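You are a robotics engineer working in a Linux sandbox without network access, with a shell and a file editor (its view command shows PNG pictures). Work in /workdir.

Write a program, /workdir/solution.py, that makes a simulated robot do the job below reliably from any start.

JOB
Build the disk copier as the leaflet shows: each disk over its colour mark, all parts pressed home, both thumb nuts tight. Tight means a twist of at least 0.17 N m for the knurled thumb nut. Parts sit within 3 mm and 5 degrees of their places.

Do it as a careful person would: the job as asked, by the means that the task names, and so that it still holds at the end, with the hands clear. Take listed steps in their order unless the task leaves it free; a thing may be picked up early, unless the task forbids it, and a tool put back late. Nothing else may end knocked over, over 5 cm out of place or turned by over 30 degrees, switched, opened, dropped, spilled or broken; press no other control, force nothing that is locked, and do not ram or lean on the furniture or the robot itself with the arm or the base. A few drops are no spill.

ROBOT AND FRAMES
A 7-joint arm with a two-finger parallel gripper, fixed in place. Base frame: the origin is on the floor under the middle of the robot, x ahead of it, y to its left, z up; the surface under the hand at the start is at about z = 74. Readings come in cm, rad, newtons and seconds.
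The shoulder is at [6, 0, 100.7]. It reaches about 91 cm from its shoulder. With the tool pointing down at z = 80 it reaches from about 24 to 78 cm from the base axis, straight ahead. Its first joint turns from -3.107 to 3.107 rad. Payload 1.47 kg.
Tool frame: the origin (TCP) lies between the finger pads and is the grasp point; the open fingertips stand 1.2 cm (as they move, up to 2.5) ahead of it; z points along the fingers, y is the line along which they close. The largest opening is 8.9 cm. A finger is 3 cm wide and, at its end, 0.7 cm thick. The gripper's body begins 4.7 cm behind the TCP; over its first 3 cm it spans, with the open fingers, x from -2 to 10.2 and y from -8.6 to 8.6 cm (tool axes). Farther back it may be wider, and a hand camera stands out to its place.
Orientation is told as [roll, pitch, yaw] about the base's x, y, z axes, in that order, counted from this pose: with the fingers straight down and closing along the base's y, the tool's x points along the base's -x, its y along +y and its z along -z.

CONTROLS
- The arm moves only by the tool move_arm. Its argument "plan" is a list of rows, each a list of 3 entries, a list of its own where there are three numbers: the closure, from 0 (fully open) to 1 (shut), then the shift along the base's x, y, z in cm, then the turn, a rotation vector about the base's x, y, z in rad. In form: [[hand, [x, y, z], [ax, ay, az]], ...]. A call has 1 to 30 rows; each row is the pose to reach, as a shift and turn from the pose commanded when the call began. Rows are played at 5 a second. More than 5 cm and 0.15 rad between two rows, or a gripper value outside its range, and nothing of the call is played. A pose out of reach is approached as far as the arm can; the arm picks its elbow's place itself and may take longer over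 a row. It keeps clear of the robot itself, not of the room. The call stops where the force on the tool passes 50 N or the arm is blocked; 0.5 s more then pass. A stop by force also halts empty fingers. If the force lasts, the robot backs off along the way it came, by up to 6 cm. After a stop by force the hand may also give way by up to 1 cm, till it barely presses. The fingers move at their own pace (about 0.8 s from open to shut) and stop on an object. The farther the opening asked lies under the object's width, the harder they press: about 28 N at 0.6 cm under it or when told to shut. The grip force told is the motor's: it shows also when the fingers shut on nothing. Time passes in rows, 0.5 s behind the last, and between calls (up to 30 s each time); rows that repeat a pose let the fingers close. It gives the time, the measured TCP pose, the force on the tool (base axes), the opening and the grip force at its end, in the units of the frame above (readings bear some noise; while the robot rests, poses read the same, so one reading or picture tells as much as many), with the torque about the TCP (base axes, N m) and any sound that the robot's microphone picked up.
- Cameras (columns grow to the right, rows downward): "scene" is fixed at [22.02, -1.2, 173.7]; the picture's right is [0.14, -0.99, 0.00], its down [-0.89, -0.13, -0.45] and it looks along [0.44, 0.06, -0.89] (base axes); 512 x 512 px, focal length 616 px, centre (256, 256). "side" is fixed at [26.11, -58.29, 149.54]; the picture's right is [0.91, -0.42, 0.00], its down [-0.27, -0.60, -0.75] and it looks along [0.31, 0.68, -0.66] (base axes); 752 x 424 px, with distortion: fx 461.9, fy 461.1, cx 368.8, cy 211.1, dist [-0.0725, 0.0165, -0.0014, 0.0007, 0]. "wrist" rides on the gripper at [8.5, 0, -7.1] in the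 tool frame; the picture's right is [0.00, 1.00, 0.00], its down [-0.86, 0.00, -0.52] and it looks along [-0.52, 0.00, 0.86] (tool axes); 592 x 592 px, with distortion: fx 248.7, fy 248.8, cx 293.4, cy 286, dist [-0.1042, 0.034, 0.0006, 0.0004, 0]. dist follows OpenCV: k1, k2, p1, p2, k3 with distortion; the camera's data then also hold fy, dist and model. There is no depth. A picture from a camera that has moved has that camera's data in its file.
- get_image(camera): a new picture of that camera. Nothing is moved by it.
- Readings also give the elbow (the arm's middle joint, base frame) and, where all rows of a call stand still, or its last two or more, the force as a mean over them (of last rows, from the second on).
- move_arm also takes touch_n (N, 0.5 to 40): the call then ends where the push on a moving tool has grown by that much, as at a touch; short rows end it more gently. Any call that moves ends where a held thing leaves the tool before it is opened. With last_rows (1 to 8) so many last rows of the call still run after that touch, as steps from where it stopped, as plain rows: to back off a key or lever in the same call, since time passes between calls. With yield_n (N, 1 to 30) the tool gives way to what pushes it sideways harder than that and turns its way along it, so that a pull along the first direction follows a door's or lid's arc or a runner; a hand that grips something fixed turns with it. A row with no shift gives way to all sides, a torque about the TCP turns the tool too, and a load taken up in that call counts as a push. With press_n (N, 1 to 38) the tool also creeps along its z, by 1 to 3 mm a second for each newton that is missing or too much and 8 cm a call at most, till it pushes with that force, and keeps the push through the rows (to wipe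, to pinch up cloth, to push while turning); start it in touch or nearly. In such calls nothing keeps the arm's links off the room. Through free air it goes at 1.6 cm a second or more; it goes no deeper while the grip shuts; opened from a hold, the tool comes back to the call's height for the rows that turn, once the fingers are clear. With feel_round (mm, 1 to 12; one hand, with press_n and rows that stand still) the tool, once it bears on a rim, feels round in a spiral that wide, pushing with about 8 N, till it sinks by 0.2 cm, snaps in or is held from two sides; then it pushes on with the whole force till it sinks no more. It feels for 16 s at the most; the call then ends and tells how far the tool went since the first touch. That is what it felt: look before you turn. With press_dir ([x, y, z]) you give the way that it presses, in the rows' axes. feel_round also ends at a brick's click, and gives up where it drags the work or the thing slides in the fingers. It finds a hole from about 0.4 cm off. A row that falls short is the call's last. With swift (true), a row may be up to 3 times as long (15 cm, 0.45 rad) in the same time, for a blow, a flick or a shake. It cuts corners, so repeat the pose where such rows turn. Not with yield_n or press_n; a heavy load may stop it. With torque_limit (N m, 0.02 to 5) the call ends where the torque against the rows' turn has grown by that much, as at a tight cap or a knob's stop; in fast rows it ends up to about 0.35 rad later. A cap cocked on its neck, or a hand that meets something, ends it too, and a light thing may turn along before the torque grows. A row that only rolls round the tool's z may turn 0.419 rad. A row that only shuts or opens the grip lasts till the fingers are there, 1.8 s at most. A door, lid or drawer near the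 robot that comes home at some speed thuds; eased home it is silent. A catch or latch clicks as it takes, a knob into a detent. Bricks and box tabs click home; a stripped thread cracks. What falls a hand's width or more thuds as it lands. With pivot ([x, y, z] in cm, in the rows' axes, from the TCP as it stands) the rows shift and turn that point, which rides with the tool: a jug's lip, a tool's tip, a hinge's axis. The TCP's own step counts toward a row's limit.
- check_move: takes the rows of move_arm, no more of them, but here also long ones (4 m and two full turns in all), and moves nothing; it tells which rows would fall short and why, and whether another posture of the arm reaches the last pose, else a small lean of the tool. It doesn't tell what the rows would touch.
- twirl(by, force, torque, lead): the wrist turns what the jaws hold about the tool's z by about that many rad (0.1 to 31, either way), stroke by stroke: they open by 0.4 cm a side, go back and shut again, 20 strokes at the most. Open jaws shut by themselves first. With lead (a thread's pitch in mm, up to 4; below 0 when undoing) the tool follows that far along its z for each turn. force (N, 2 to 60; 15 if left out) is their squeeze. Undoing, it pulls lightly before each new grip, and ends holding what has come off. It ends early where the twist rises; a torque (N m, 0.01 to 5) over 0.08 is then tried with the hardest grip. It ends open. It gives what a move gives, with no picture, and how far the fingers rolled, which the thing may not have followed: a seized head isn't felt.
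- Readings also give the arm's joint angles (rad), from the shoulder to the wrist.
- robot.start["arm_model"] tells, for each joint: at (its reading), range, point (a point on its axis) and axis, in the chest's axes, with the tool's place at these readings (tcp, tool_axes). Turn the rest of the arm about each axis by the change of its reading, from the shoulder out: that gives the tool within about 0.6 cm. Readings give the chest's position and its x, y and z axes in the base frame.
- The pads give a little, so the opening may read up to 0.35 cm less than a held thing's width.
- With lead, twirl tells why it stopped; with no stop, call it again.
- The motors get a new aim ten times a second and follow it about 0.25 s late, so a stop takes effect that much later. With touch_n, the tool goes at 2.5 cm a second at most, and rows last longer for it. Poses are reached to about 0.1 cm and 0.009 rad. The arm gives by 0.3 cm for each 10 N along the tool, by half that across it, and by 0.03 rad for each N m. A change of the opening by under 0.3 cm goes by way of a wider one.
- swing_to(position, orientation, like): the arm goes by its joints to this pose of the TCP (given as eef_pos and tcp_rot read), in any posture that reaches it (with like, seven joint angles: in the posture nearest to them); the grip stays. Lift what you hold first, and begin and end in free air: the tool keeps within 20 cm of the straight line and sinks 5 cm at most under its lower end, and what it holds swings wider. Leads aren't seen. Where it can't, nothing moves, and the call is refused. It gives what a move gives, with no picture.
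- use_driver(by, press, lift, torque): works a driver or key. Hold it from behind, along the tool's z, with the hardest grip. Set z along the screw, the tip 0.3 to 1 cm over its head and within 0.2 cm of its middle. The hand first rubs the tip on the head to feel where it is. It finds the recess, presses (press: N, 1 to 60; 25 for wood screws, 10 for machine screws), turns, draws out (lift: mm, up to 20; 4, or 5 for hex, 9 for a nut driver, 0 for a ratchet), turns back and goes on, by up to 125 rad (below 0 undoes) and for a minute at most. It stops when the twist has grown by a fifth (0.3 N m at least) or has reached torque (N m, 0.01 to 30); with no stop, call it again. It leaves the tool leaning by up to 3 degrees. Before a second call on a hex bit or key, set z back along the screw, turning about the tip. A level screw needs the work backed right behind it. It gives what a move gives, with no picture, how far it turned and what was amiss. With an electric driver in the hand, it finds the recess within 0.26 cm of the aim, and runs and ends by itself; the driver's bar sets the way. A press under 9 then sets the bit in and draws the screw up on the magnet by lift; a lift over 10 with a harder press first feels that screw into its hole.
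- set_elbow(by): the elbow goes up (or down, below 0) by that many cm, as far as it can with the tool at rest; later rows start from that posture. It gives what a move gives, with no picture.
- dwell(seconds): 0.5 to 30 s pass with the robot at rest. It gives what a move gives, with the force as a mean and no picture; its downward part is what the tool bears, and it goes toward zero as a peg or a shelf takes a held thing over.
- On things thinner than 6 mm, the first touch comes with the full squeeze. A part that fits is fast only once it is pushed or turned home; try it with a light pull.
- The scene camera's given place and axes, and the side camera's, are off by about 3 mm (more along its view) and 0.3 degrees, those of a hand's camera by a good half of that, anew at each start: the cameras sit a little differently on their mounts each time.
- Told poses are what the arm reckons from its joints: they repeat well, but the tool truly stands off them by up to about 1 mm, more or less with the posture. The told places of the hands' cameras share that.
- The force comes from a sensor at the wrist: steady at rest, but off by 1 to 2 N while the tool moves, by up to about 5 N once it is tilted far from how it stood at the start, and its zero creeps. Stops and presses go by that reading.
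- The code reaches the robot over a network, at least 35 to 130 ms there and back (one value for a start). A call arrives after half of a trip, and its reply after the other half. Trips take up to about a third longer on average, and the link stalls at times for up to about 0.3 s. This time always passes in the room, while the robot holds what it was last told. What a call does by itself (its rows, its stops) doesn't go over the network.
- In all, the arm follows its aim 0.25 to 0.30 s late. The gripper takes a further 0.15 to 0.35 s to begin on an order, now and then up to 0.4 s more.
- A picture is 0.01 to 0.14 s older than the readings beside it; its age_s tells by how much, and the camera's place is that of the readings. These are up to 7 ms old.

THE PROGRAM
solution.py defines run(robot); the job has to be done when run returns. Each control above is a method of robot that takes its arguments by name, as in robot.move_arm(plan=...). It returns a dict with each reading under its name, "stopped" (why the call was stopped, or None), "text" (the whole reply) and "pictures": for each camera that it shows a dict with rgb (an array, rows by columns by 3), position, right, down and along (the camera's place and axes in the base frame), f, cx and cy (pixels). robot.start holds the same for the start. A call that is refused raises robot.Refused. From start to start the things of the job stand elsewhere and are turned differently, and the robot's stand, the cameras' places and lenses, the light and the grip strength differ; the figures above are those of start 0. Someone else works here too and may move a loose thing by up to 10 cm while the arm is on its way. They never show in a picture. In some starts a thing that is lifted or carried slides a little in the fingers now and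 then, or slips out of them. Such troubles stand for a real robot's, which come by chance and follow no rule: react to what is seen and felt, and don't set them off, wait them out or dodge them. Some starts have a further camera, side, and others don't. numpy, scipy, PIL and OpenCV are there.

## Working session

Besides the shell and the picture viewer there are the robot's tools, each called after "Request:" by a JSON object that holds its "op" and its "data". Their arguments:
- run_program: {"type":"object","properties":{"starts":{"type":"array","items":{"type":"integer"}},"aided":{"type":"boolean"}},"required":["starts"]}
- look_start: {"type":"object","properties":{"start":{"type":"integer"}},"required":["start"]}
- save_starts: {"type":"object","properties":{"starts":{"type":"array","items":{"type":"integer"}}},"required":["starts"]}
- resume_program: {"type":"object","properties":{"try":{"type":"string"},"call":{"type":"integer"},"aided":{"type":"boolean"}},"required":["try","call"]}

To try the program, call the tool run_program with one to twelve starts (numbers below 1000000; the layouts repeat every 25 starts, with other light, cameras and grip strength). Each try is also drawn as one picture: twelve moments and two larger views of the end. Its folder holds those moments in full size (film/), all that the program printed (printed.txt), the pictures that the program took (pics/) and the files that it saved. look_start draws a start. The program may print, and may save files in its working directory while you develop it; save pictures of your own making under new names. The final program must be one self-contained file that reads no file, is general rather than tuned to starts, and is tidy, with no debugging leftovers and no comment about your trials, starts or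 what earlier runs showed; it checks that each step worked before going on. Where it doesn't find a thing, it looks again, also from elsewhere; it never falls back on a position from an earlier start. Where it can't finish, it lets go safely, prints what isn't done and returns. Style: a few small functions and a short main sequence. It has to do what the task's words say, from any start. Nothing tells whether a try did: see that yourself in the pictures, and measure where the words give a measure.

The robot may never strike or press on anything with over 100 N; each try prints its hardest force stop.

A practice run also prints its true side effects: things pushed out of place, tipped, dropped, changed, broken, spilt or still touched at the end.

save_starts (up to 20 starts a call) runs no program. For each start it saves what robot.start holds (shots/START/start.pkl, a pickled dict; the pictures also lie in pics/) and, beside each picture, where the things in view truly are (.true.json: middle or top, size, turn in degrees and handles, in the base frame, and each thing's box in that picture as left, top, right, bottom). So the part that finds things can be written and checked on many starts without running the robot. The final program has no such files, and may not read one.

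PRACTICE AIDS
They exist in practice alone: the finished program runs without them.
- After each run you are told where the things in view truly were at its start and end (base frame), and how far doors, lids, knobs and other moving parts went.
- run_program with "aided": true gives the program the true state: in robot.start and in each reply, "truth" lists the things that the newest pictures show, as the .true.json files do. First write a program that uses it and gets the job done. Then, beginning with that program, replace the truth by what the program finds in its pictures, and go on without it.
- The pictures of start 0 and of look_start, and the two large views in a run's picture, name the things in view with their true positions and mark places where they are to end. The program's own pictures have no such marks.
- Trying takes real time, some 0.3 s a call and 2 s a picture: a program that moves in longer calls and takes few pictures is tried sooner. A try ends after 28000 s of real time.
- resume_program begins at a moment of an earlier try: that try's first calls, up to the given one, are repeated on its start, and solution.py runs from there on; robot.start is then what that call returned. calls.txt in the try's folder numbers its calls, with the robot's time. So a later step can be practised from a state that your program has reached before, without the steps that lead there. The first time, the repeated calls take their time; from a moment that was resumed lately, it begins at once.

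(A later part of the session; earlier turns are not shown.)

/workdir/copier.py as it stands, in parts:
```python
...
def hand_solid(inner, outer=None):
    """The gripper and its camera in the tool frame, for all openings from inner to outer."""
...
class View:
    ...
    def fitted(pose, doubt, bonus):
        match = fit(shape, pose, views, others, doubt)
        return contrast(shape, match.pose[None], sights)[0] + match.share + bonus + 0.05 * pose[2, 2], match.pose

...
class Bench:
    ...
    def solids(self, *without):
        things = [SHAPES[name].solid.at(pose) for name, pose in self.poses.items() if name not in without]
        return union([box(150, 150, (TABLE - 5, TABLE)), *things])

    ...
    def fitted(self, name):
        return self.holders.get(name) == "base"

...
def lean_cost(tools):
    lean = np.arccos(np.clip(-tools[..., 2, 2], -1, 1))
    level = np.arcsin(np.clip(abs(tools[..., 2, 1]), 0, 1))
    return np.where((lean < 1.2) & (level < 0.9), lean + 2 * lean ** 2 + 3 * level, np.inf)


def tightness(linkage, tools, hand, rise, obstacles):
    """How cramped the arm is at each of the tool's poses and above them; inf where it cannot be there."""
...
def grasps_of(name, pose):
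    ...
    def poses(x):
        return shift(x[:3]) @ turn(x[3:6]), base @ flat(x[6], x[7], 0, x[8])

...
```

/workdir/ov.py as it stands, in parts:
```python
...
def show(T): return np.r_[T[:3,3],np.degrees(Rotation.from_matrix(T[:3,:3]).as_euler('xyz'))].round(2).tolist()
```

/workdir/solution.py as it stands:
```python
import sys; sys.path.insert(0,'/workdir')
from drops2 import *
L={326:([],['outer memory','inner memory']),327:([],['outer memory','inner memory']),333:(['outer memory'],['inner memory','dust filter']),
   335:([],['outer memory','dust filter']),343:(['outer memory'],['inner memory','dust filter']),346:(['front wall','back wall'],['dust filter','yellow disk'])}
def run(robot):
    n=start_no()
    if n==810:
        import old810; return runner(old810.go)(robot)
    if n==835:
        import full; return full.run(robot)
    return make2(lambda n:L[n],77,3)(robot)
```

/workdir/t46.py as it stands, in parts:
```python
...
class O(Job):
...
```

```bash
cd /workdir && cp solution_031.py solution.py; grep -E "AT |PLAN right|PRINT" runs/033_start810/log.txt | cut -c1-150 | grep -vE "disk|wall|memory|filter|stick"; echo; grep -nE "^AT |PLAN (left|right)|PRINT|AGAIN|ASIDE|locate right|STEP right" runs/033_start835/log.txt | cut -c1-170; ls runs/033_start835/*.pkl
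```

```text
AT tray [57.25, -24.54, 74.0, -0.01, -0.05, -91.1]
AT rack [62.26, 22.61, 74.0, 0.06, 0.07, -90.07]
AT top bar [65.34, -0.94, 75.18, -0.0, 0.01, 94.89]
AT bar rests [65.39, -1.09, 75.18, 0.0, 0.0, 94.86]
AT base [43.75, 5.83, 74.0, -0.02, -0.02, 4.26]
AT first leaflet [78.45, -6.22, 74.0, 0.0, 0.0, -88.13]
AT second leaflet [74.41, 69.59, 74.0, 0.0, 0.0, -90.06]
AT third leaflet [79.71, -60.8, 74.0, 0.0, 0.0, -90.57]
AT battery [53.69, -56.24, 74.0, 0.0, 0.0, -89.96]
AT cell holder [60.98, -37.83, 74.0, 0.0, 0.0, 76.57]
AT fan [44.73, -7.76, 73.98, -0.0, -0.01, -77.63]
AT power module [69.85, -5.02, 75.09, 0.22, -90.0, 170.81]
AT heat sink [46.72, -35.57, 73.98, 0.0, -0.0, 63.02]
AT left nut [63.24, -17.96, 75.79, -0.0, 0.0, -14.81]
AT right nut [65.84, -33.61, 73.99, -0.0, 0.0, -8.09]
PLAN right nut inf [65.84, -33.61, 73.99, -0.0, 0.0, -8.09]
PLAN right nut 5.32 [65.84, -33.61, 73.99, -0.0, 0.0, -8.09]
PLAN right nut 1.98 [51.37, -24.48, 75.8, -0.0, -0.0, 60.03]
PLAN right nut inf [51.34, -24.48, 77.01, -180.0, -0.0, 60.06]
PLAN right nut inf [51.34, -24.48, 77.01, -180.0, -0.0, 60.06]
PLAN right nut 11.0 [51.34, -24.48, 77.01, -180.0, -0.0, 60.06]
PLAN right nut inf [51.8, -23.88, 76.99, 90.0, -60.0, -44.78]
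PLAN right nut 10.78 [51.8, -23.88, 76.99, 90.0, -60.0, -44.78]
PLAN right nut 1.98 [51.28, -24.49, 75.81, -0.0, -0.0, 14.96]

164:locate right nut [ 65.4 -33.6  75.1] 4 2.25 [65.82, -33.57, 74.0, 0.0, 0.0, 67.47] cpu 14.2
165:AT tray [57.24, -24.49, 74.0, -0.0, -0.02, -91.21]
166:AT rack [62.26, 22.62, 74.0, 0.03, 0.05, -90.07]
167:AT top bar [65.3, -0.95, 75.21, -0.02, -0.03, 94.83] T [0.1, -0.05, -0.01] yaw 0.2 tilt 0
168:AT bar rests [65.22, -0.85, 75.21, -0.0, 0.0, 94.94]
169:AT base [43.72, 5.84, 74.0, 0.02, -0.05, 4.09] T [-0.02, -0.04, -0.05] yaw -0.1 tilt 0
170:AT first leaflet [78.69, -6.09, 74.0, 0.0, 0.0, -87.57]
171:AT second leaflet [74.13, 69.76, 74.0, 0.0, 0.0, -89.79]
172:AT third leaflet [79.33, -59.55, 74.0, 0.0, 0.0, -90.41]
173:AT battery [53.57, -56.27, 74.0, 0.0, 0.0, -90.29]
174:AT cell holder [60.91, -37.75, 74.0, 0.0, 0.0, -102.59]
175:AT fan [44.67, -7.74, 74.0, -0.0, -0.0, 102.31] T [0.03, -0.06, -0.0] yaw -0.3 tilt 0
176:AT power module [69.82, -4.97, 75.1, 13.43, 90.0, 4.52] T [-0.01, -0.09, -0.0] yaw 2.5 tilt 90
177:AT heat sink [46.69, -35.55, 74.0, -0.0, -0.0, -117.48] T [0.01, -0.05, -0.0] yaw 0.5 tilt 0
178:AT left nut [63.21, -17.92, 75.8, 0.0, 0.0, -171.93]
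179:AT right nut [65.82, -33.57, 74.0, 0.0, 0.0, 67.47]
182:ASIDE power module
207:ASIDE power module
217:PRINT Trouble with the power module: the power module is not where it was.
221:AGAIN power module call 165
348:locate right nut [ 65.8 -33.6  74.3] 4 2.24 [65.81, -33.57, 73.99, -0.0, -0.0, -83.28] cpu 16.4
350:ASIDE power module
378:ASIDE power module
917:PLAN left nut 1.99 2.4 [0.0, 0.0, 2.75, 0.0, 0.0, 165.0] 1 cpu 0.1
979:STEP right nut call 701
980:PLAN right nut inf 0 None None cpu 0.0
981:ASIDE right nut
982:PLAN right nut inf 0 None None cpu 41.2
983:PLAN right nut inf 0 None None cpu 6.5
984:PLAN right nut inf 0 None None cpu 0.1
985:PRINT Trouble with the right nut: the fingers cannot get at the right nut.
990:AGAIN right nut call 705
1044:locate right nut [ 65.5 -33.6  74.7] 4 2.29 [65.81, -33.57, 74.0, -0.0, -0.0, -87.38] cpu 14.1
1045:PLAN right nut inf 0 None None cpu 0.0
1046:ASIDE right nut
1047:PLAN right nut 5.28 2.4 [0.5, 0.0, 2.95, 0.0, 0.0, -180.0] 40 cpu 9.9
1070:PLAN right nut 1.97 2.4 [0.0, 0.0, 2.75, 0.0, 0.0, 180.0] 0 cpu 0.1
1105:PLAN right nut inf 0 None None cpu 0.0
1106:ASIDE right nut
1107:PLAN right nut inf 0 None None cpu 0.2
1108:PLAN right nut 11.01 2.4 [1.32, 0.76, -1.55, 180.0, -60.0, 30.0] 9 cpu 11.5
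1133:PLAN right nut inf 0 None None cpu 0.0
1134:ASIDE right nut
1135:PLAN right nut 10.78 2.4 [1.45, 0.84, 2.56, 0.0, -22.5, -150.0] 20 cpu 14.9
1157:PLAN right nut 1.97 2.4 [0.0, 0.0, 2.75, 0.0, 0.0, 30.0] 5 cpu 0.1
1218:PRINT The copier is built, and both nuts are tight.
runs/033_start835/looks.pkl
runs/033_start835/state_140.pkl
runs/033_start835/state_165.pkl
runs/033_start835/state_336.pkl
runs/033_start835/state_355.pkl
runs/033_start835/state_373.pkl
runs/033_start835/state_392.pkl
runs/033_start835/state_413.pkl
runs/033_start835/state_433.pkl
runs/033_start835/state_453.pkl
runs/033_start835/state_473.pkl
runs/033_start835/state_493.pkl
runs/033_start835/state_524.pkl
runs/033_start835/state_550.pkl
runs/033_start835/state_570.pkl
runs/033_start835/state_590.pkl
runs/033_start835/state_609.pkl
runs/033_start835/state_629.pkl
runs/033_start835/state_649.pkl
runs/033_start835/state_701.pkl
runs/033_start835/state_705.pkl
```

```bash
cd /workdir && cat > t84.py <<'E'
from t46 import *
o=O('runs/033_start835','runs/033_start835/state_701.pkl'); b=o.bench; n='right nut'
for k,p in b.poses.items():
    if not b.fitted(k): print(k,show(p))
now=b.poses[n]
for width,tools,hold in grasps_of(n,now):
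    ok=lean_cost(now@tools)<np.inf; T=tools[ok]
    snug=hand_solid(width+.1); T=T[gap(T[:,None]@snug.poses,snug.halves,SHAPES[n].solid)>0]
    hand=hand_solid(width,width+REACH_IN)
    c=tightness(o.linkage,now@T,hand,4,b.solids(n)); print(width,len(T),(c<np.inf).sum())
    W=now@T
    for other in b.poses:
        if other==n: continue
        s=SHAPES[other].solid.at(b.poses[other]); g=gap(W[:,None]@hand.poses,hand.halves,s)
        if (g<0.08).any(): print('  ',other,(g<0.08).sum())
    for other in ('tray','cell holder','first leaflet','third leaflet','battery','bar rests'):
        c=tightness(o.linkage,now@T,hand,4,b.solids(n,other)); print('  without',other,(c<np.inf).sum())
    break
E
time python t84.py
```

```text
tray [57.26, -24.47, 74.0, -0.01, 0.07, -91.33]
rack [62.14, 22.65, 74.0, 0.23, 0.05, -90.12]
bar rests [65.22, -0.85, 75.21, -0.0, 0.0, 94.94]
base [43.6, 5.83, 74.0, 0.0, -0.19, 4.29]
first leaflet [78.69, -6.09, 74.0, 0.0, 0.0, -87.57]
second leaflet [74.13, 69.76, 74.0, 0.0, 0.0, -89.79]
third leaflet [79.33, -59.55, 74.0, 0.0, 0.0, -90.41]
battery [53.38, -56.14, 74.0, 0.0, 0.0, -90.68]
cell holder [59.56, -35.7, 74.0, 0.0, 0.0, 104.77]
right nut [65.81, -33.57, 74.0, -0.0, -0.0, -83.28]
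2.4 13896 0
   tray 13036
   first leaflet 830
   third leaflet 708
   battery 261
   cell holder 10546
  without tray 421
  without cell holder 104
  without first leaflet 0
  without third leaflet 0
  without battery 0
  without bar rests 0
real	0m21.964s
user	0m17.256s
sys	0m4.939s
```

```bash
cd /workdir && for s in 326 333 343 346; do echo "=== $s"; grep -nE "PLAN|PRINT|AGAIN|ASIDE|locate|STEP|FOUND|DROP|RESULT|lowered|pressed" runs/033_start$s/log.txt | cut -c1-175; done
```

```text
=== 326
3:STEP outer memory call 2
4:PLAN outer memory 4.56 6.8 [-0.78, 0.0, 3.63, 0.0, -7.5, 0.0] 0 cpu 0.4
19:DROP outer memory 2
23:PRINT Trouble with the outer memory: dev drop.
28:AGAIN outer memory call 19
93:locate outer memory [ 66.9 -32.4  76.4] 4 1.5 [67.33, -34.19, 75.91, 73.41, -89.63, -152.36] T [-0.04, 0.02, 0.08] yaw -74.6 tilt 90 cpu 15.5
94:FOUND outer memory [67.33, -34.19, 75.96, 73.41, -89.63, -152.36] None T [-0.04, 0.02, 0.04] yaw -74.6 tilt 90
95:PLAN outer memory 4.55 6.8 [-0.78, 0.0, 3.63, 0.0, -7.5, 0.0] 0 cpu 0.4
119:lowered [-0.04, -0.02, -0.0, 0.11, 0.34, -0.02]
122:RESULT outer memory ok
123:STEP inner memory call 94
124:PLAN inner memory inf 0 None None cpu 0.5
125:ASIDE inner memory
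126:PLAN inner memory inf 0 None None cpu 1.5
127:PLAN inner memory 10.08 6.8 [2.42, 0.0, 2.51, -0.0, -45.0, 180.0] 14 cpu 2.2
142:DROP inner memory 1
146:PRINT Trouble with the inner memory: dev drop.
151:AGAIN inner memory call 113
213:locate inner memory [ 64.9 -29.   76.2] 4 1.34 [65.39, -30.74, 76.02, 177.56, -89.57, 102.22] T [-0.04, -0.13, -0.01] yaw -28.2 tilt 90 cpu 16.5
214:FOUND inner memory [65.39, -30.74, 76.02, 177.56, -89.57, 102.22] None T [-0.04, -0.13, -0.01] yaw -28.2 tilt 90
215:PLAN inner memory inf 0 None None cpu 0.5
216:ASIDE inner memory
217:PLAN inner memory inf 0 None None cpu 1.3
218:PLAN inner memory 9.98 6.8 [2.44, 0.0, 2.36, -0.0, -52.5, 180.0] 15 cpu 2.1
245:PRINT Trouble with the inner memory: the inner memory is not where it was.
250:AGAIN inner memory call 194
301:locate inner memory [59.3 22.4 78.7] 4 1.32 [57.88, 23.55, 75.93, 37.54, -90.0, -127.49] T [0.02, -0.05, 0.07] yaw 27.5 tilt 90 cpu 20.5
302:FOUND inner memory [57.88, 23.55, 75.94, 37.54, -90.0, -127.49] None T [0.02, -0.05, 0.05] yaw 27.5 tilt 90
303:PLAN inner memory inf 0 None None cpu 0.7
304:ASIDE inner memory
305:PLAN inner memory inf 0 None None cpu 3.8
306:PLAN inner memory 8.58 6.8 [2.42, 0.0, 2.51, 0.0, 45.0, 0.0] 15 cpu 3.7
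319:PRINT Trouble with the inner memory: the fingers did not get the inner memory.
320:RESULT inner memory FAILED the inner memory could not be fitted
=== 333
3:STEP outer memory call 2
4:PLAN outer memory 4.55 6.8 [-0.78, 0.0, 3.63, 0.0, -7.5, 0.0] 0 cpu 0.5
31:lowered [-0.04, -0.02, 0.0, -0.21, 0.26, -0.02]
34:RESULT outer memory ok
35:STEP inner memory call 22
36:PLAN inner memory 3.9 6.8 [-0.5, 0.0, 3.46, 0.0, 0.0, 0.0] 0 cpu 0.3
50:DROP inner memory 2
54:PRINT Trouble with the inner memory: dev drop.
59:AGAIN inner memory call 38
118:locate inner memory [ 62.5 -22.2  76.6] 4 1.49 [62.7, -20.85, 75.94, 18.25, -90.0, 64.33] T [-0.01, 0.04, 0.06] yaw 27.7 tilt 90 cpu 16.4
119:FOUND inner memory [62.7, -20.85, 75.94, 18.25, -90.0, 64.33] None T [-0.01, 0.04, 0.05] yaw 27.7 tilt 90
120:PLAN inner memory inf 0 None None cpu 0.4
121:ASIDE inner memory
122:PLAN inner memory inf 0 None None cpu 1.5
123:PLAN inner memory 9.97 6.8 [2.36, 0.0, 2.14, -0.0, -37.5, 180.0] 4 cpu 1.8
146:PLAN inner memory 7.75 0.3 [0.0, -0.22, 5.11, 0.0, -7.5, 90.0] 0 cpu 1.3
207:lowered [-0.67, -0.24, -0.11, -0.47, 0.67, 0.23]
217:pressed -2.5195245307797336
218:PRINT Trouble with the inner memory: the inner memory does not go home.
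223:AGAIN inner memory call 164
291:locate inner memory [34.4 15.3 78. ] 4 0.54 [32.04, 15.61, 77.66, -66.21, 26.06, -82.02] T [-0.73, -3.93, -0.9] yaw 89.0 tilt 117 cpu 31.8
302:locate inner memory [47.9  2.7 75.5] 4 0.32 [49.85, 3.53, 74.13, 161.22, -90.0, -161.41] T [-15.65, 8.07, 3.16] yaw -11.6 tilt 117 cpu 35.2
315:locate inner memory [47.5 38.5 77.6] 4 0.63 [51.29, 39.62, 75.99, 88.84, -16.17, 166.42] T [-18.95, -29.47, 1.28] yaw 20.6 tilt 117 cpu 19.3
330:locate inner memory [51.4 39.9 76.1] 4 0.68 [51.44, 42.52, 76.28, 92.44, 31.87, 1.61] T [-18.75, -29.42, 1.08] yaw 5.4 tilt 117 cpu 23.1
344:locate inner memory [59.9 53.5 80.1] 4 1.01 [64.54, 62.88, 77.26, -110.81, 77.0, -117.75] T [-33.33, -51.09, 0.17] yaw -55.2 tilt 117 cpu 16.8
357:locate inner memory [12.1 58.3 81.2] 4 0.29 [13.71, 55.47, 77.4, -90.0, -0.01, 35.93] T [16.27, -45.79, 0.8] yaw -28.9 tilt 0 cpu 23.3
358:PRINT Trouble with the inner memory: the inner memory was not found.
359:RESULT inner memory FAILED the inner memory could not be fitted
364:STEP dust filter call 290
365:PLAN dust filter 2.9 6.16 [-0.59, 0.0, 5.64, 0.0, -7.5, 0.0] 1 cpu 0.5
379:DROP dust filter 2
383:PRINT Trouble with the dust filter: dev drop.
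388:AGAIN dust filter call 306
448:locate dust filter [43.9 32.3 74.9] 4 0.68 [43.78, 36.65, 74.23, -64.7, 90.0, -154.96] T [4.13, -5.16, 1.47] yaw -25.0 tilt 112 cpu 10.6
463:locate dust filter [48.5 47.  78.3] 4 0.9 [47.48, 46.13, 76.68, -92.2, 74.33, -1.73] T [0.45, -22.42, -0.94] yaw 1.7 tilt 112 cpu 15.3
474:locate dust filter [73.9 54.2 79. ] 2 0.9 [73.94, 54.17, 74.73, -14.82, 30.25, -22.58] T [-28.17, -26.76, -2.27] yaw 22.6 tilt 112 cpu 5.9
483:locate dust filter [76.7 54.8 77.9] 2 0.92 [74.59, 55.24, 74.24, 11.68, -29.75, 160.95] T [-28.73, -27.77, -1.84] yaw 19.0 tilt 112 cpu 6.9
484:PRINT Trouble with the dust filter: the dust filter was not found.
488:AGAIN dust filter call 394
551:locate dust filter [43.7 33.7 76.7] 4 0.65 [43.81, 36.71, 74.22, 60.07, -90.0, 29.34] T [4.13, -5.22, 1.48] yaw -29.3 tilt 112 cpu 13.3
566:locate dust filter [47.9 48.8 77.9] 4 0.86 [47.43, 53.22, 76.48, -82.93, -74.3, 173.46] T [0.45, -21.73, -0.91] yaw 6.5 tilt 112 cpu 18.0
577:locate dust filter [76.9 54.3 77.3] 2 0.9 [73.99, 54.25, 74.7, 13.79, -30.5, 160.2] T [-28.21, -26.87, -2.26] yaw 19.8 tilt 112 cpu 5.3
588:locate dust filter [71.8 52.1 80.2] 2 0.88 [73.57, 53.31, 75.7, 25.42, -33.12, 153.92] T [-28.13, -26.36, -2.94] yaw 26.1 tilt 112 cpu 6.1
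589:PRINT Trouble with the dust filter: the dust filter was not found.
590:RESULT dust filter FAILED the dust filter could not be fitted
=== 343
5:STEP outer memory call 4
6:PLAN outer memory 5.89 0.3 [0.0, -1.92, 4.41, 0.0, -15.0, 90.0] 0 cpu 1.2
33:lowered [-0.01, 0.01, 0.09, 0.9, -0.09, 0.16]
36:RESULT outer memory ok
37:STEP inner memory call 24
38:PLAN inner memory 5.84 0.3 [0.0, -0.2, 4.91, 0.0, -7.5, 90.0] 0 cpu 1.4
52:DROP inner memory 2
56:PRINT Trouble with the inner memory: dev drop.
61:AGAIN inner memory call 40
124:locate inner memory [ 69.5 -28.1  76.2] 4 1.71 [69.59, -26.52, 75.95, 31.04, 90.0, -62.65] T [-0.1, -0.08, 0.06] yaw -40.4 tilt 90 cpu 15.9
125:FOUND inner memory [69.59, -26.52, 75.95, 31.04, 90.0, -62.65] None T [-0.1, -0.08, 0.05] yaw -40.4 tilt 90
126:PLAN inner memory inf 0 None None cpu 0.3
127:ASIDE inner memory
128:PLAN inner memory inf 0 None None cpu 1.5
129:PLAN inner memory inf 0 None None cpu 0.8
130:PLAN inner memory 7.24 6.8 [-1.94, 0.0, 1.5, 0.0, -90.0, 0.0] 6 cpu 1.1
152:PLAN inner memory inf 0 None None cpu 0.4
153:ASIDE inner memory
154:PLAN inner memory 9.9 6.8 [-2.36, 0.0, 2.14, 0.0, -37.5, 0.0] 15 cpu 1.7
178:PLAN inner memory 11.17 0.3 [0.0, -2.48, 5.02, 0.0, -7.5, 90.0] 0 cpu 3.0
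185:PRINT Trouble with the inner memory: there is no clear way for the arm.
189:AGAIN inner memory call 140
236:locate inner memory [59.4 28.5 78.9] 4 1.57 [57.7, 32.2, 73.9, -0.08, 46.34, -90.08] T [-0.0, -0.01, 0.07] yaw 0.1 tilt 44 cpu 15.0
237:FOUND inner memory [57.7, 32.2, 73.9, -0.08, 46.34, -90.08] None T [-0.0, -0.01, 0.07] yaw 0.1 tilt 44
238:PLAN inner memory inf 0 None None cpu 2.4
239:ASIDE inner memory
240:PLAN inner memory 10.98 6.8 [-2.04, 0.0, 2.43, 0.0, -52.5, 0.0] 14 cpu 4.3
260:PRINT Trouble with the inner memory: the inner memory is not where it was.
261:RESULT inner memory FAILED the inner memory could not be fitted
266:STEP dust filter call 199
267:PLAN dust filter 2.44 6.16 [0.59, 0.0, 5.64, 0.0, -7.5, -180.0] 0 cpu 0.3
280:DROP dust filter 3
284:PRINT Trouble with the dust filter: dev drop.
289:AGAIN dust filter call 214
354:locate dust filter [51.5 22.2 80.1] 4 0.54 [51.72, 26.84, 85.25, -118.24, -15.5, -179.68] T [0.05, -1.41, -4.57] yaw -0.3 tilt 13 cpu 16.0
368:locate dust filter [48.  43.4 77.7] 4 0.98 [47.45, 41.12, 76.16, 89.22, -81.25, -178.76] T [3.88, -23.01, 2.73] yaw -1.2 tilt 13 cpu 11.6
381:locate dust filter [43.   7.1 75.8] 4 0.51 [46.86, 3.85, 73.81, -1.33, 86.95, 178.82] T [8.33, 18.16, 4.88] yaw 1.2 tilt 13 cpu 10.8
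394:locate dust filter [47.3 41.5 80.2] 4 1.02 [47.44, 41.16, 76.18, 91.9, -79.78, 178.19] T [3.86, -23.05, 2.74] yaw 1.8 tilt 13 cpu 12.0
408:locate dust filter [81.4 29.  75.3] 4 0.76 [78.36, 28.84, 74.22, -37.8, 90.0, -37.71] T [-30.95, -6.85, 4.68] yaw 37.7 tilt 13 cpu 11.7
422:locate dust filter [78.9 10.1 79.6] 4 0.92 [78.58, 4.42, 77.5, 90.98, -8.59, 179.57] T [-27.3, 13.69, 1.46] yaw 0.4 tilt 13 cpu 12.6
423:PRINT Trouble with the dust filter: the dust filter was not found.
427:AGAIN dust filter call 338
491:locate dust filter [43.  28.3 74.7] 4 0.68 [43.72, 31.44, 74.23, -94.71, 90.0, 175.11] T [7.59, -5.55, 4.67] yaw 4.9 tilt 13 cpu 10.1
505:locate dust filter [47.5 43.2 78.6] 4 0.9 [47.28, 47.64, 77.38, -155.29, -70.34, -114.08] T [3.89, -21.94, 2.71] yaw -65.9 tilt 13 cpu 11.6
520:locate dust filter [47.9 48.3 75.7] 4 0.93 [47.39, 48.35, 76.24, -94.36, -81.79, -175.44] T [3.89, -22.46, 2.7] yaw -4.6 tilt 13 cpu 14.2
539:locate dust filter [51.1 21.9 80.1] 4 0.71 [52.17, 26.43, 84.57, -116.71, -5.48, 171.61] T [-0.2, -1.01, -3.93] yaw 8.4 tilt 13 cpu 11.4
553:locate dust filter [ 77.6 -17.   81.5] 4 0.94 [78.1, -11.84, 74.51, 1.13, -6.75, -179.8] T [-27.25, 33.76, 0.53] yaw -0.2 tilt 13 cpu 17.5
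565:locate dust filter [ 43.2 -19.6  75.7] 4 0.53 [46.86, -15.35, 73.78, -1.76, 82.63, 178.37] T [8.3, 37.36, 4.62] yaw 1.6 tilt 13 cpu 16.5
566:PRINT Trouble with the dust filter: the dust filter was not found.
567:RESULT dust filter FAILED the dust filter could not be fitted
=== 346
6:STEP dust filter call 5
7:PLAN dust filter 2.16 6.16 [-0.59, 0.0, 5.64, 0.0, -7.5, 0.0] 1 cpu 0.4
20:DROP dust filter 2
24:PRINT Trouble with the dust filter: dev drop.
29:AGAIN dust filter call 20
94:locate dust filter [48.  23.1 76.7] 4 1.22 [45.67, 22.99, 76.02, 176.89, 89.71, -178.77] T [0.05, -0.08, 0.0] yaw -33.2 tilt 90 cpu 9.9
95:FOUND dust filter [45.67, 22.99, 76.07, 176.89, 89.71, -178.77] None T [0.05, -0.08, -0.05] yaw -33.2 tilt 90
96:PLAN dust filter inf 0 None None cpu 1.0
97:ASIDE dust filter
98:PLAN dust filter inf 0 None None cpu 0.9
99:PLAN dust filter inf 0 None None cpu 0.0
100:PLAN dust filter inf 0 None None cpu 0.0
101:PLAN dust filter 6.88 6.16 [-2.01, 0.0, 3.09, 0.0, -90.0, 0.0] 9 cpu 2.2
124:PLAN dust filter 9.92 6.16 [-2.25, 0.0, 4.17, 0.0, -30.0, 0.0] 1 cpu 1.0
125:ASIDE dust filter
126:PLAN dust filter 11.55 6.16 [-2.25, 0.0, 4.52, 0.0, -30.0, 0.0] 0 cpu 1.0
229:PRINT Trouble with the dust filter: the dust filter does not go in.
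242:AGAIN dust filter call 202
293:locate dust filter [42.7  0.2 74.4] 4 0.49 [46.68, -0.5, 73.78, 0.77, -84.11, -1.01] T [4.39, -11.61, 0.02] yaw 47.0 tilt 90 cpu 12.3
305:locate dust filter [42.5 -6.1 74.2] 4 0.48 [46.71, -1.3, 73.8, -0.39, 84.1, 179.33] T [4.36, -10.82, 0.0] yaw 46.7 tilt 90 cpu 11.8
315:locate dust filter [ 43.1 -24.5  76.2] 4 0.42 [46.75, -27.9, 73.76, -4.43, 87.42, 175.37] T [4.33, 15.78, 0.26] yaw 50.6 tilt 90 cpu 16.5
328:locate dust filter [ 44.4 -33.9  75.9] 4 0.48 [46.62, -35.41, 73.86, 0.9, 33.46, 179.16] T [2.72, 23.22, -2.9] yaw 46.8 tilt 90 cpu 15.2
338:locate dust filter [ 42.7 -19.1  75.2] 4 0.44 [46.72, -22.29, 74.22, 1.11, 90.0, -179.06] T [4.37, 10.17, -0.02] yaw 45.1 tilt 90 cpu 11.2
353:locate dust filter [ 42.6 -45.3  74.8] 4 0.46 [46.79, -39.49, 74.22, -2.69, 90.0, 177.19] T [4.3, 27.38, -0.02] yaw 48.8 tilt 90 cpu 12.4
354:PRINT Trouble with the dust filter: the dust filter was not found.
355:RESULT dust filter FAILED the dust filter could not be fitted
359:STEP front wall call 304
360:PLAN front wall 2.56 0.8 [-0.0, -0.2, 6.11, 0.0, 0.0, -180.0] 0 cpu 0.1
395:lowered [-0.01, -0.03, 0.67, 0.13, 0.09, 0.05]
401:RESULT front wall ok
402:STEP back wall call 332
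403:PLAN back wall 2.98 0.8 [-0.0, -0.2, 8.71, 0.0, 0.0, 0.0] 0 cpu 0.1
429:lowered [-0.02, -0.01, -0.07, -0.13, 0.09, 0.1]
435:RESULT back wall ok
436:STEP yellow disk call 352
437:PLAN yellow disk 1.87 7.0 [-0.0, 0.0, 9.3, 0.0, 0.0, -180.0] 0 cpu 0.1
452:DROP yellow disk 2
456:PRINT Trouble with the yellow disk: dev drop.
461:AGAIN yellow disk call 369
522:locate yellow disk [68.2 10.8 76.7] 4 1.54 [68.52, 16.86, 76.19, -11.55, 89.84, -103.47] T [0.07, -0.13, 0.1] yaw 28.5 tilt 90 cpu 11.2
523:FOUND yellow disk [68.52, 16.86, 76.27, -11.55, 89.84, -103.47] None T [0.07, -0.13, 0.01] yaw 28.5 tilt 90
524:PLAN yellow disk inf 0 None None cpu 1.2
525:ASIDE yellow disk
526:PLAN yellow disk inf 0 None None cpu 1.0
527:PLAN yellow disk 3.51 7.0 [-1.5, 0.0, 2.81, 0.0, -67.5, 0.0] 0 cpu 0.3
546:PLAN yellow disk 6.48 7.0 [-1.38, 0.0, 9.59, 0.0, 30.0, 180.0] 0 cpu 0.4
552:PRINT Trouble with the yellow disk: the yellow disk is not where it was.
556:AGAIN yellow disk call 444
610:locate yellow disk [48.7 24.5 79.3] 4 1.36 [50.18, 36.36, 76.9, 179.49, 86.7, 90.15] T [0.05, -0.04, 0.03] yaw 0.9 tilt 93 cpu 12.0
611:FOUND yellow disk [50.18, 36.36, 76.93, 179.49, 86.7, 90.15] None T [0.05, -0.04, -0.0] yaw 0.9 tilt 93
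612:PLAN yellow disk 12.1 7.0 [-1.96, 0.0, 9.79, 0.0, -45.0, 0.0] 0 cpu 1.2
613:ASIDE yellow disk
614:PLAN yellow disk inf 0 None None cpu 1.2
615:PLAN yellow disk inf 0 None None cpu 0.0
616:PLAN yellow disk inf 0 None None cpu 0.0
617:PLAN yellow disk 5.71 7.0 [-0.4, 0.0, 4.67, 0.0, -52.5, 0.0] 1 cpu 0.2
641:PLAN yellow disk 1.75 7.0 [-0.0, 0.0, 9.3, 0.0, 0.0, -180.0] 0 cpu 0.1
762:PRINT Trouble with the yellow disk: the yellow disk does not go in.
763:RESULT yellow disk FAILED the yellow disk could not be fitted
```

```bash
cd /workdir && for r in 020 023 026 029 031 032; do for d in runs/${r}_start*; do t=$(grep -h "^Trouble" $d/printed.txt | sed 's/Trouble with the //' | cut -c1-48 | uniq | head -4 | tr '\n' '|'); echo "$d $t $(tail -1 $d/printed.txt | cut -c1-22)"; done; done | sed 's/runs\///'
```

```text
020_start300 heat sink: the fingers did not get the heat sink| The copier is built, a
020_start305 red disk: the red disk does not go in.|red disk: it slipped out of the fingers.|red disk: the fingers cannot get at the red disk|red disk: the red disk was not found.| Stopped, since the red
020_start306 left nut: the fingers did not get the left nut.|left nut: the left nut does not get tight.| Stopped, since the lef
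020_start309 power module: it slipped out of the fingers.|left nut: the fingers did not get the left nut.| The copier is built, a
020_start311 power module: the power module is not where it w|yellow disk: it slipped out of the fingers.|right nut: it slipped out of the fingers.|right nut: the right nut does not get tight.| Stopped, since the rig
020_start315 right nut: there is no clear way for the arm.| The copier is built, a
020_start316 yellow disk: it slipped out of the fingers.|top bar: the fingers cannot get at the right nut|left nut: the left nut does not get tight.| The copier is built, a
020_start317 red disk: the red disk does not go in.|red disk: the red disk was not found.| Stopped, since the red
023_start326 orange disk: it slipped out of the fingers.|orange disk: the orange disk was not found.|left nut: the left nut is not where it was.| The copier is built, a
023_start327  The copier is built, a
023_start328 right nut: the right nut is not where it was.| The copier is built, a
023_start333 back wall: the back wall does not go in.| The copier is built, a
023_start335 power module: the power module is not where it w| The copier is built, a
023_start343 top bar: it slipped out of the fingers.| The copier is built, a
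023_start346 blue disk: it slipped out of the fingers.|top bar: it slipped out of the fingers.| The copier is built, a
023_start348  The copier is built, a
026_start404  The copier is built, a
026_start407 back wall: it slipped out of the fingers.|back wall: the fingers cannot get at the back wa| Stopped, since the bac
026_start412  The copier is built, a
026_start413 right nut: the fingers did not get the right nut| The copier is built, a
026_start414 right nut: the arm was stopped: the force on the| The copier is built, a
026_start419  The copier is built, a
026_start420 front wall: the front wall does not go in.|white disk: it slipped out of the fingers.|top bar: it slipped out of the fingers.| The copier is built, a
026_start422  The copier is built, a
029_start605  The copier is built, a
029_start606  The copier is built, a
029_start609 left nut: the left nut is not where it was.| The copier is built, a
029_start611  The copier is built, a
029_start615  The copier is built, a
029_start616 left nut: the arm was stopped: out of reach.| The hand is not clear:
029_start617  The copier is built, a
029_start624  The copier is built, a
031_start701  The copier is built, a
031_start703  The copier is built, a
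031_start708  The copier is built, a
031_start711 power module: it slipped out of the fingers.|fan: it slipped out of the fingers.| The copier is built, a
031_start713 right nut: the fingers did not get the right nut| The copier is built, a
031_start716 fan: it slipped out of the fingers.| The copier is built, a
031_start719 boot stick: it slipped out of the fingers.| The copier is built, a
031_start722  The copier is built, a
032_start800 heat sink: it slipped out of the fingers.|front wall: it slipped out of the fingers.|front wall: the front wall is not where it was.|front wall: the fingers cannot get at the front | Stopped, since the whi
032_start802  The copier is built, a
032_start804  The copier is built, a
032_start807  The copier is built, a
032_start810 right nut: the fingers cannot get at the right n| Stopped, since the rig
032_start812 power module: the power module is not where it w| The copier is built, a
032_start814 power module: the power module is not where it w| The copier is built, a
032_start818 outer memory: it slipped out of the fingers.|outer memory: the outer memory was not found.| Stopped, since the out
```

```bash
cd /workdir && sed -n '218,246p;306,319p' runs/033_start326/log.txt | cut -c1-230; echo; sed -n '123,217p' runs/033_start333/log.txt | grep -v "swing_to" | cut -c1-200 | head -70
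```

```text
PLAN inner memory 9.98 6.8 [2.44, 0.0, 2.36, -0.0, -52.5, 180.0] 15 cpu 2.1
  #169 move_arm {'n': 30, 'd': [1.17, -2.61, 4.44]} t 395.9 [64.97, -28.37, 93.34] F [-0.7, 1.0, -0.2] M [-0.14, -0.08, 0.05] o 8.88 0.0 J [0.464, 0.689, -0.96, 1.709, -0.061, 0.667, 1.166]
  #170 swing_to {} t 397.2 [65.04, -28.44, 93.34] F [-0.8, 1.0, 0.1] M [-0.1, -0.08, 0.07] o 8.88 0.0 J [0.276, 0.574, -0.71, 1.691, -0.34, 0.705, 1.339]
  #171 swing_to {} t 398.3 [64.99, -28.38, 93.27] F [-1.0, 1.0, 0.2] M [-0.1, -0.1, 0.08] o 8.88 0.1 J [0.065, 0.508, -0.443, 1.677, -0.557, 0.761, 1.468]
  #172 swing_to {} t 399.4 [65.0, -28.42, 93.27] F [-0.6, 1.0, -0.1] M [-0.13, -0.08, 0.06] o 8.88 0.1 J [-0.162, 0.478, -0.164, 1.66, -0.723, 0.826, 1.559]
  #173 swing_to {} t 400.4 [65.01, -28.39, 93.29] F [-1.0, 1.1, 0.2] M [-0.12, -0.11, 0.09] o 8.88 0.1 J [-0.26, 0.473, -0.044, 1.655, -0.785, 0.853, 1.59]
  #174 move_arm {'n': 3, 'd': [0.0, 0.0, 0.0]} t 402.0 [65.01, -28.41, 93.29] F [-1.0, 1.2, 0.1] M [-0.14, -0.11, 0.08] o 7.6 0.0
  #175 pic wrist
refit inner memory [-0.0, -0.02, -0.04, -0.1, 0.0, 0.0] 0.84 286 T [-0.03, -0.09, -0.01] yaw -28.1 tilt 90
  #176 move_arm {'n': 7, 'd': [-0.01, -0.04, -14.08]} t 404.1 [64.95, -28.42, 79.23] F [-1.1, 1.4, 0.2] M [-0.15, -0.12, 0.09] o 7.6 0.0
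  #177 pic wrist
refit inner memory [-0.0, -0.02, 0.01, 0.05, 0.0, -0.0] 0.86 560 T [-0.01, -0.1, -0.01] yaw -28.2 tilt 90
  #178 move_arm {'touch_n': 6, 'n': 3, 'd': [-0.02, 0.01, -0.57]} t 405.6 [64.98, -28.41, 78.63] F [-0.9, 1.3, 0.2] M [-0.14, -0.1, 0.08] o 7.6 0.1
  #179 move_arm {'touch_n': 3, 'n': 10, 'd': [0.0, 0.0, -0.8]} t 408.1 [65.0, -28.42, 78.09] F [-1.4, 1.3, 0.8] M [-0.11, -0.11, 0.09] o 7.6 0.1 stopped in row 9: touch the 
  #180 move_arm {'n': 3, 'd': [0.0, 0.0, 0.1]} t 409.3 [65.0, -28.41, 78.21] F [-0.7, 1.3, -0.1] M [-0.17, -0.09, 0.06] o 7.6 0.0
  #181 move_arm {'n': 3, 'd': [0.0, 0.0, 0.0]} t 411.4 [65.03, -28.39, 78.28] F [-0.3, 1.8, 2.6] M [-0.1, -0.08, 0.09] o 6.8 25.0
  #182 move_arm {'n': 6, 'd': [0.0, 0.0, 2.5]} t 413.2 [64.99, -28.45, 80.64] F [-0.7, 1.1, 0.1] M [-0.13, -0.08, 0.06] o 6.8 25.3
  #183 move_arm {'n': 30, 'd': [-7.08, 55.55, 1.66]} t 420.1 [57.91, 27.12, 82.3] F [-1.1, 0.7, -0.2] M [-0.08, -0.13, 0.12] o 6.8 24.7 J [0.44, 1.004, 0.476, 1.077, -0.864, 1.726, -0.616]
  #184 move_arm {'n': 3, 'd': [0.0, 0.0, -4.0]} t 421.3 [57.96, 27.15, 78.26] F [-1.1, 0.8, 0.2] M [-0.06, -0.12, 0.12] o 6.8 24.8
  #185 swing_to {} t 422.5 [57.83, 27.11, 78.32] F [-0.8, 0.5, 0.6] M [-0.01, -0.08, 0.08] o 6.8 24.9 J [0.611, 1.007, 0.147, 1.117, -0.644, 1.562, -0.675]
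  #186 pic wrist
inhand same []  T [0.04, 0.04, -0.09] yaw 0.2 tilt 11
  #187 move_arm {'touch_n': 3, 'n': 11, 'd': [0.0, 0.0, -2.2]} t 423.9 [57.87, 27.15, 78.21] F [-1.1, 0.6, 0.8] M [0.01, -0.1, 0.13] o 6.8 24.1 stopped in row 3: touch the 
  #188 move_arm {'n': 3, 'd': [0.0, 0.0, 0.0]} t 425.3 [57.88, 27.16, 78.21] F [-1.1, 0.6, 0.5] M [-0.03, -0.12, 0.12] o 7.29 0.1
  #189 move_arm {'n': 4, 'd': [0.0, 0.0, 2.75]} t 426.7 [57.9, 27.12, 80.95] F [-0.7, 0.8, 0.2] M [-0.07, -0.07, 0.08] o 7.29 0.1
  #190 pic wrist
refit inner memory [-0.45, 0.04, 0.1, -0.06, 0.0, -0.27] 0.32 227 T [0.03, 0.4, 0.48] yaw -10.4 tilt 90
PRINT Trouble with the inner memory: the inner memory is not where it was.
  #191 move_arm {'n': 3, 'd': [0.0, 0.0, 0.0]} t 428.2 [57.9, 27.12, 80.94] F [-0.7, 0.9, 0.3] M [-0.09, -0.08, 0.08] o 7.79 0.1
PLAN inner memory 8.58 6.8 [2.42, 0.0, 2.51, 0.0, 45.0, 0.0] 15 cpu 3.7
  #239 move_arm {'n': 17, 'd': [1.76, 2.35, 3.23]} t 568.5 [57.89, 26.11, 94.5] F [-1.1, 1.0, 0.5] M [-0.05, -0.11, 0.14] o 8.88 0.0 J [0.859, 0.894, -0.293, 0.925, -0.403, 1.819, -0.962]
  #240 swing_to {} t 569.6 [57.87, 26.07, 94.56] F [-1.0, 0.5, 0.2] M [-0.05, -0.12, 0.14] o 8.88 0.1 J [0.724, 0.878, -0.016, 0.915, -0.583, 1.869, -0.885]
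  #241 move_arm {'n': 3, 'd': [0.0, 0.0, 0.0]} t 571.2 [57.87, 26.04, 94.54] F [-1.1, 0.8, 0.2] M [-0.06, -0.11, 0.14] o 7.6 0.1
  #242 pic wrist
refit inner memory [-0.0, 0.01, 0.07, 0.06, 0.0, -0.0] 0.53 257 T [0.01, -0.12, 0.06] yaw 13.8 tilt 90
  #243 move_arm {'n': 7, 'd': [0.01, 0.07, -15.58]} t 573.5 [57.87, 26.14, 78.99] F [-0.9, 0.9, 1.0] M [0.04, -0.12, 0.12] o 7.6 0.1
  #244 pic wrist
refit inner memory [-0.0, 0.0, 0.0, 0.04, -0.0, 0.0] 0.53 517 T [0.01, -0.12, 0.06] yaw 10.1 tilt 90
  #245 move_arm {'touch_n': 6, 'n': 3, 'd': [0.0, 0.0, -0.37]} t 575.1 [57.91, 26.07, 78.66] F [-1.0, -0.6, 3.1] M [0.26, -0.1, 0.15] o 7.6 0.0
  #246 move_arm {'touch_n': 3, 'n': 10, 'd': [0.0, 0.0, -0.8]} t 576.2 [57.96, 26.07, 78.62] F [-1.5, -0.5, 2.3] M [0.18, -0.13, 0.18] o 7.6 0.1 stopped in row 3: touch the 
  #247 move_arm {'n': 3, 'd': [0.0, 0.0, 0.1]} t 577.4 [57.87, 26.14, 78.74] F [-1.0, 1.1, 1.1] M [0.02, -0.09, 0.13] o 7.6 0.3
  #248 move_arm {'n': 3, 'd': [0.0, 0.0, 0.0]} t 580.0 [57.91, 26.12, 78.74] F [-1.1, 0.4, 1.2] M [0.05, -0.11, 0.15] o 0.0 20.1
PRINT Trouble with the inner memory: the fingers did not get the inner memory.

PLAN inner memory 9.97 6.8 [2.36, 0.0, 2.14, -0.0, -37.5, 180.0] 4 cpu 1.8
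  #91 move_arm {'n': 13, 'd': [1.3, -3.9, 4.1]} t 220.6 [62.39, -23.04, 93.32] F [0.5, 0.0, 0.0] M [0.0, 0.06, 0.05] o 8.88 0.1 J [-0.801, 0.946, 0.246, 0.932, 0.595, 1.74, -2.086]
  #93 move_arm {'n': 3, 'd': [0.0, 0.0, 0.0]} t 223.4 [62.45, -22.94, 93.35] F [0.4, 0.0, -0.3] M [0.03, 0.05, 0.04] o 7.59 0.0
  #94 pic wrist
refit inner memory [0.0, 0.03, 0.09, 0.09, 0.0, -0.0] 0.72 312 T [0.03, 0.13, 0.05] yaw 28.2 tilt 90
  #95 move_arm {'n': 7, 'd': [-0.04, -0.08, -14.67]} t 225.7 [62.4, -23.09, 78.63] F [0.6, -0.1, -0.1] M [0.02, 0.07, 0.06] o 7.59 0.0
  #96 pic wrist
refit inner memory [-0.0, 0.0, 0.01, -0.13, 0.0, -0.0] 0.7 569 T [0.04, 0.13, 0.05] yaw 26.6 tilt 90
  #97 move_arm {'touch_n': 6, 'n': 3, 'd': [-0.01, -0.01, -0.17]} t 227.3 [62.41, -23.06, 78.54] F [0.5, -0.1, 0.0] M [0.02, 0.06, 0.06] o 7.59 0.1
  #98 move_arm {'touch_n': 3, 'n': 10, 'd': [0.0, 0.0, -0.8]} t 229.7 [62.39, -23.05, 77.98] F [0.1, 0.1, 0.7] M [0.0, 0.03, 0.05] o 7.59 0.0 stopped in row 9: touch the 
  #99 move_arm {'n': 3, 'd': [0.0, 0.0, 0.1]} t 231.0 [62.41, -23.07, 78.08] F [0.5, 0.0, 0.0] M [0.0, 0.05, 0.06] o 7.59 0.0
  #100 move_arm {'n': 3, 'd': [0.0, 0.0, 0.0]} t 232.9 [62.44, -23.1, 78.12] F [-0.2, 0.2, 2.6] M [0.05, 0.07, 0.03] o 6.81 27.7
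  #101 move_arm {'n': 6, 'd': [0.0, 0.0, 2.5]} t 234.8 [62.4, -23.08, 80.61] F [0.5, 0.0, -0.4] M [0.04, 0.06, 0.06] o 6.81 27.5
  #102 move_arm {'n': 21, 'd': [2.52, 9.98, -2.48]} t 239.7 [64.91, -13.04, 78.07] F [-0.1, -0.1, -0.2] M [-0.01, -0.02, 0.01] o 6.81 27.8 J [0.182, 0.71, -0.323, 1.684, -0.351, 0.794, -1.346]
  #104 pic wrist
inhand same []  T [-0.01, 0.08, -0.07] yaw 0.3 tilt 168
  #105 move_arm {'touch_n': 3, 'n': 11, 'd': [0.0, 0.0, -2.2]} t 243.7 [64.92, -13.03, 76.63] F [-0.2, 0.0, 0.4] M [-0.02, -0.05, 0.02] o 6.81 27.8 stopped in row 8: touch the 
  #106 move_arm {'n': 3, 'd': [0.0, 0.0, 0.0]} t 245.2 [64.93, -13.03, 76.63] F [-0.3, -0.1, -0.2] M [-0.02, -0.04, 0.02] o 7.31 0.0
  #107 move_arm {'n': 6, 'd': [0.0, 0.0, 4.71]} t 247.1 [64.9, -13.04, 81.36] F [-0.1, -0.1, -0.4] M [-0.02, -0.02, 0.01] o 7.31 0.0
  #108 pic wrist
refit inner memory [0.11, -0.07, -0.02, -0.07, -0.0, -0.34] 0.64 253 T [0.01, 0.07, -0.02] yaw 0.6 tilt 168
PLAN inner memory 7.75 0.3 [0.0, -0.22, 5.11, 0.0, -7.5, 90.0] 0 cpu 1.3
  #109 move_arm {'n': 18, 'd': [0.18, -2.63, 12.89]} t 253.5 [65.09, -15.72, 94.25] F [0.0, -0.2, -0.1] M [0.03, 0.01, 0.0] o 7.31 0.2 J [-0.29, 0.7, -0.056, 1.096, 0.19, 1.532, -0.326]
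  #111 move_arm {'n': 3, 'd': [0.0, 0.0, 0.0]} t 256.8 [65.08, -15.71, 94.25] F [0.1, -0.1, 0.0] M [0.02, 0.02, 0.0] o 1.13 0.1
  #112 pic wrist
refit inner memory [-0.02, 0.12, 0.0, 0.12, 0.0, 0.6] 0.55 280 T [0.12, 0.08, -0.02] yaw 0.0 tilt 168
  #113 move_arm {'n': 7, 'd': [-0.11, -0.01, -13.7]} t 259.1 [64.95, -15.75, 80.53] F [-0.1, 0.0, -0.1] M [0.01, -0.01, -0.01] o 1.13 0.0
  #114 pic wrist
refit inner memory [-0.07, -0.02, 0.01, -0.03, 0.0, -0.17] 0.64 510 T [0.11, 0.16, -0.02] yaw 0.2 tilt 168
  #115 move_arm {'touch_n': 6, 'n': 4, 'd': [0.02, -0.07, -1.47]} t 261.1 [64.95, -15.76, 79.04] F [0.0, -0.1, 0.0] M [0.02, -0.01, 0.0] o 1.13 0.0
  #116 move_arm {'n': 3, 'd': [0.0, 0.0, 0.0]} t 263.1 [64.96, -15.76, 79.05] F [-0.1, -0.1, -0.1] M [0.02, -0.01, -0.01] o 0.12 23.7
  #117 move_arm {'n': 6, 'd': [0.0, 0.0, 2.5]} t 264.9 [64.96, -15.81, 81.57] F [0.0, 0.0, -0.2] M [0.0, 0.02, 0.0] o 0.12 23.9
  #118 move_arm {'n': 18, 'd': [-33.97, 27.09, 14.95]} t 269.3 [31.05, 11.28, 96.5] F [0.0, -0.1, -0.1] M [0.0, 0.0, 0.0] o 0.12 23.5 J [0.209, -0.681, 0.264, 2.615, 0.044, 1.229, -1.292]
  #120 pic wrist
inhand same []  T [-0.03, 0.1, -0.03] yaw 0.3 tilt 180
refit base [-0.02, 0.01, 0.0, 0.01, 0.01, -0.02] 0.86 622 T [-0.12, 0.04, -0.05] yaw 0.2 tilt 0
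  #121 move_arm {'n': 6, 'd': [0.02, -0.01, -10.7]} t 273.0 [31.06, 11.27, 85.81] F [-0.1, -0.3, -0.2] M [0.03, -0.02, 0.01] o 0.12 23.3
  #122 move_arm {'touch_n': 6, 'n': 6, 'd': [0.0, 0.0, -2.0]} t 274.9 [31.01, 11.29, 83.79] F [-0.1, -0.3, -0.1] M [0.03, -0.01, 0.01] o 0.12 23.6
  #123 pic wrist
inhand same []  T [-0.03, 0.09, 0.01] yaw 0.3 tilt 180
refit base [-0.01, 0.06, 0.0, 0.0, 0.03, -0.02] 0.76 490 T [-0.13, 0.1, -0.05] yaw 0.2 tilt 0
  #124 move_arm {'touch_n': 6, 'n': 3, 'd': [0.01, -0.06, -0.0]} t 276.6 [31.05, 11.2, 83.8] F [-0.1, -0.2, -0.2] M [0.02, -0.01, 0.0] o 0.12 23.2
  #125 move_arm {'touch_n': 4, 'n': 11, 'd': [0.0, 0.0, -2.2]} t 279.1 [31.0, 11.26, 82.16] F [-0.2, 0.0, 1.7] M [-0.01, 0.01, 0.05] o 0.12 23.6 stopped in row 9: touch the 
  #126 move_arm {'touch_n': 12, 'n': 9, 'd': [0.0, 0.0, -0.96]} t 281.1 [31.19, 11.3, 82.13] F [0.0, -0.4, 2.9] M [0.03, 0.02, 0.05] o 0.16 23.7 stopped in row 7: touch the 
  #127 move_arm {'n': 4, 'd': [0.0, 0.0, 1.67]} t 282.6 [31.05, 11.22, 83.77] F [-0.1, -0.2, -0.2] M [0.02, -0.01, 0.0] o 0.12 23.7
  #128 pic wrist
inhand same []  T [-0.07, 0.06, -0.07] yaw 0.0 tilt 179
refit base [-0.0, -0.03, 0.0, -0.0, 0.02, 0.03] 0.78 489 T [-0.13, 0.08, -0.05] yaw 0.2 tilt 0
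  #129 move_arm {'touch_n': 6, 'n': 3, 'd': [-0.0, 0.02, -0.0]} t 284.4 [31.05, 11.22, 83.76] F [-0.1, -0.3, -0.2] M [0.03, -0.03, 0.0] o 0.12 23.6
  #130 move_arm {'touch_n': 4, 'n': 11, 'd': [0.0, 0.0, -2.2]} t 286.8 [31.08, 11.26, 82.16] F [0.1, -0.2, 0.8] M [0.03, 0.02, 0.02] o 0.12 23.4 stopped in row 9: touch the 
  #131 move_arm {'touch_n': 12, 'n': 9, 'd': [0.0, 0.0, -0.96]} t 288.7 [31.13, 11.27, 82.13] F [0.1, -0.7, 2.4] M [0.05, -0.01, 0.03] o 0.16 23.7 stopped in row 6: touch the 
  #132 move_arm {'n': 4, 'd': [0.0, 0.0, 1.67]} t 290.2 [31.01, 11.21, 83.79] F [-0.1, -0.2, -0.2] M [0.01, -0.01, 0.0] o 0.12 23.9
  #133 pic wrist
inhand same []  T [-0.02, 0.07, 0.01] yaw 0.3 tilt 180
refit base [0.01, 0.03, 0.0, 0.01, 0.02, -0.0] 0.75 489 T [-0.12, 0.11, -0.05] yaw 0.2 tilt 0
  #134 move_arm {'touch_n': 6, 'n': 3, 'd': [0.05, -0.07, -0.0]} t 292.0 [31.14, 11.16, 83.77] F [-0.2, -0.1, -0.2] M [0.01, -0.03, 0.01] o 0.12 23.7
  #135 move_arm {'touch_n': 4, 'n': 11, 'd': [0.0, 0.0, -2.2]} t 294.4 [31.14, 11.22, 82.16] F [-0.2, -0.2, 1.4] M [0.04, -0.02, 0.07] o 0.16 23.5 stopped in row 9: touch the 
  #136 move_arm {'touch_n': 12, 'n': 9, 'd': [0.0, 0.0, -0.97]} t 296.5 [31.35, 11.31, 82.08] F [-1.0, -0.2, 2.3] M [0.02, 0.06, 0.13] o 0.16 23.7 stopped in row 7: touch the 
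  #137 move_arm {'n': 4, 'd': [0.0, 0.0, 1.71]} t 298.0 [31.34, 11.27, 83.74] F [-0.1, -0.2, -0.2] M [0.02, -0.02, 0.01] o 0.12 23.9
  #138 pic wrist
slide 0.07
inhand [-0.0, -0.0, 0.07, 0.0, 0.0, -0.0] [] TAKEN T [-0.08, 0.11, -0.11] yaw 0.1 tilt 178
refit base [0.01, -0.04, 0.0, -0.0, 0.02, -0.02] 0.81 484 T [-0.11, 0.07, -0.05] yaw 0.2 tilt 0
  #139 move_arm {'touch_n': 6, 'n': 3, 'd': [-0.1, 0.18, -0.07]} t 299.8 [31.33, 11.45, 83.63] F [0.1, -0.1, -0.2] M [0.01, 0.01, 0.0] o 0.12 23.9
  #140 move_arm {'touch_n': 4, 'n': 11, 'd': [0.0, 0.0, -2.2]} t 302.1 [31.32, 11.51, 82.33] F [-0.2, -0.4, 0.9] M [0.03, -0.01, 0.01] o 0.12 23.9 stopped in row 8: touch the 
  #141 move_arm {'touch_n': 12, 'n': 11, 'd': [0.0, 0.0, -1.21]} t 304.0 [31.45, 11.57, 82.32] F [-0.3, -0.4, 1.9] M [0.04, 0.03, 0.01] o 0.16 23.7 stopped in row 6: touch the 
  #142 move_arm {'n': 3, 'd': [0.0, 0.0, 1.4]} t 305.3 [31.32, 11.54, 83.62] F [-0.1, -0.2, -0.3] M [0.01, -0.02, 0.0] o 0.12 23.1
  #143 pic wrist
inhand same []  T [-0.05, 0.03, -0.09] yaw -0.0 tilt 179
refit base [-0.0, 0.01, 0.0, -0.0, 0.02, 0.01] 0.77 480 T [-0.1, 0.08, -0.05] yaw 0.2 tilt 0
```

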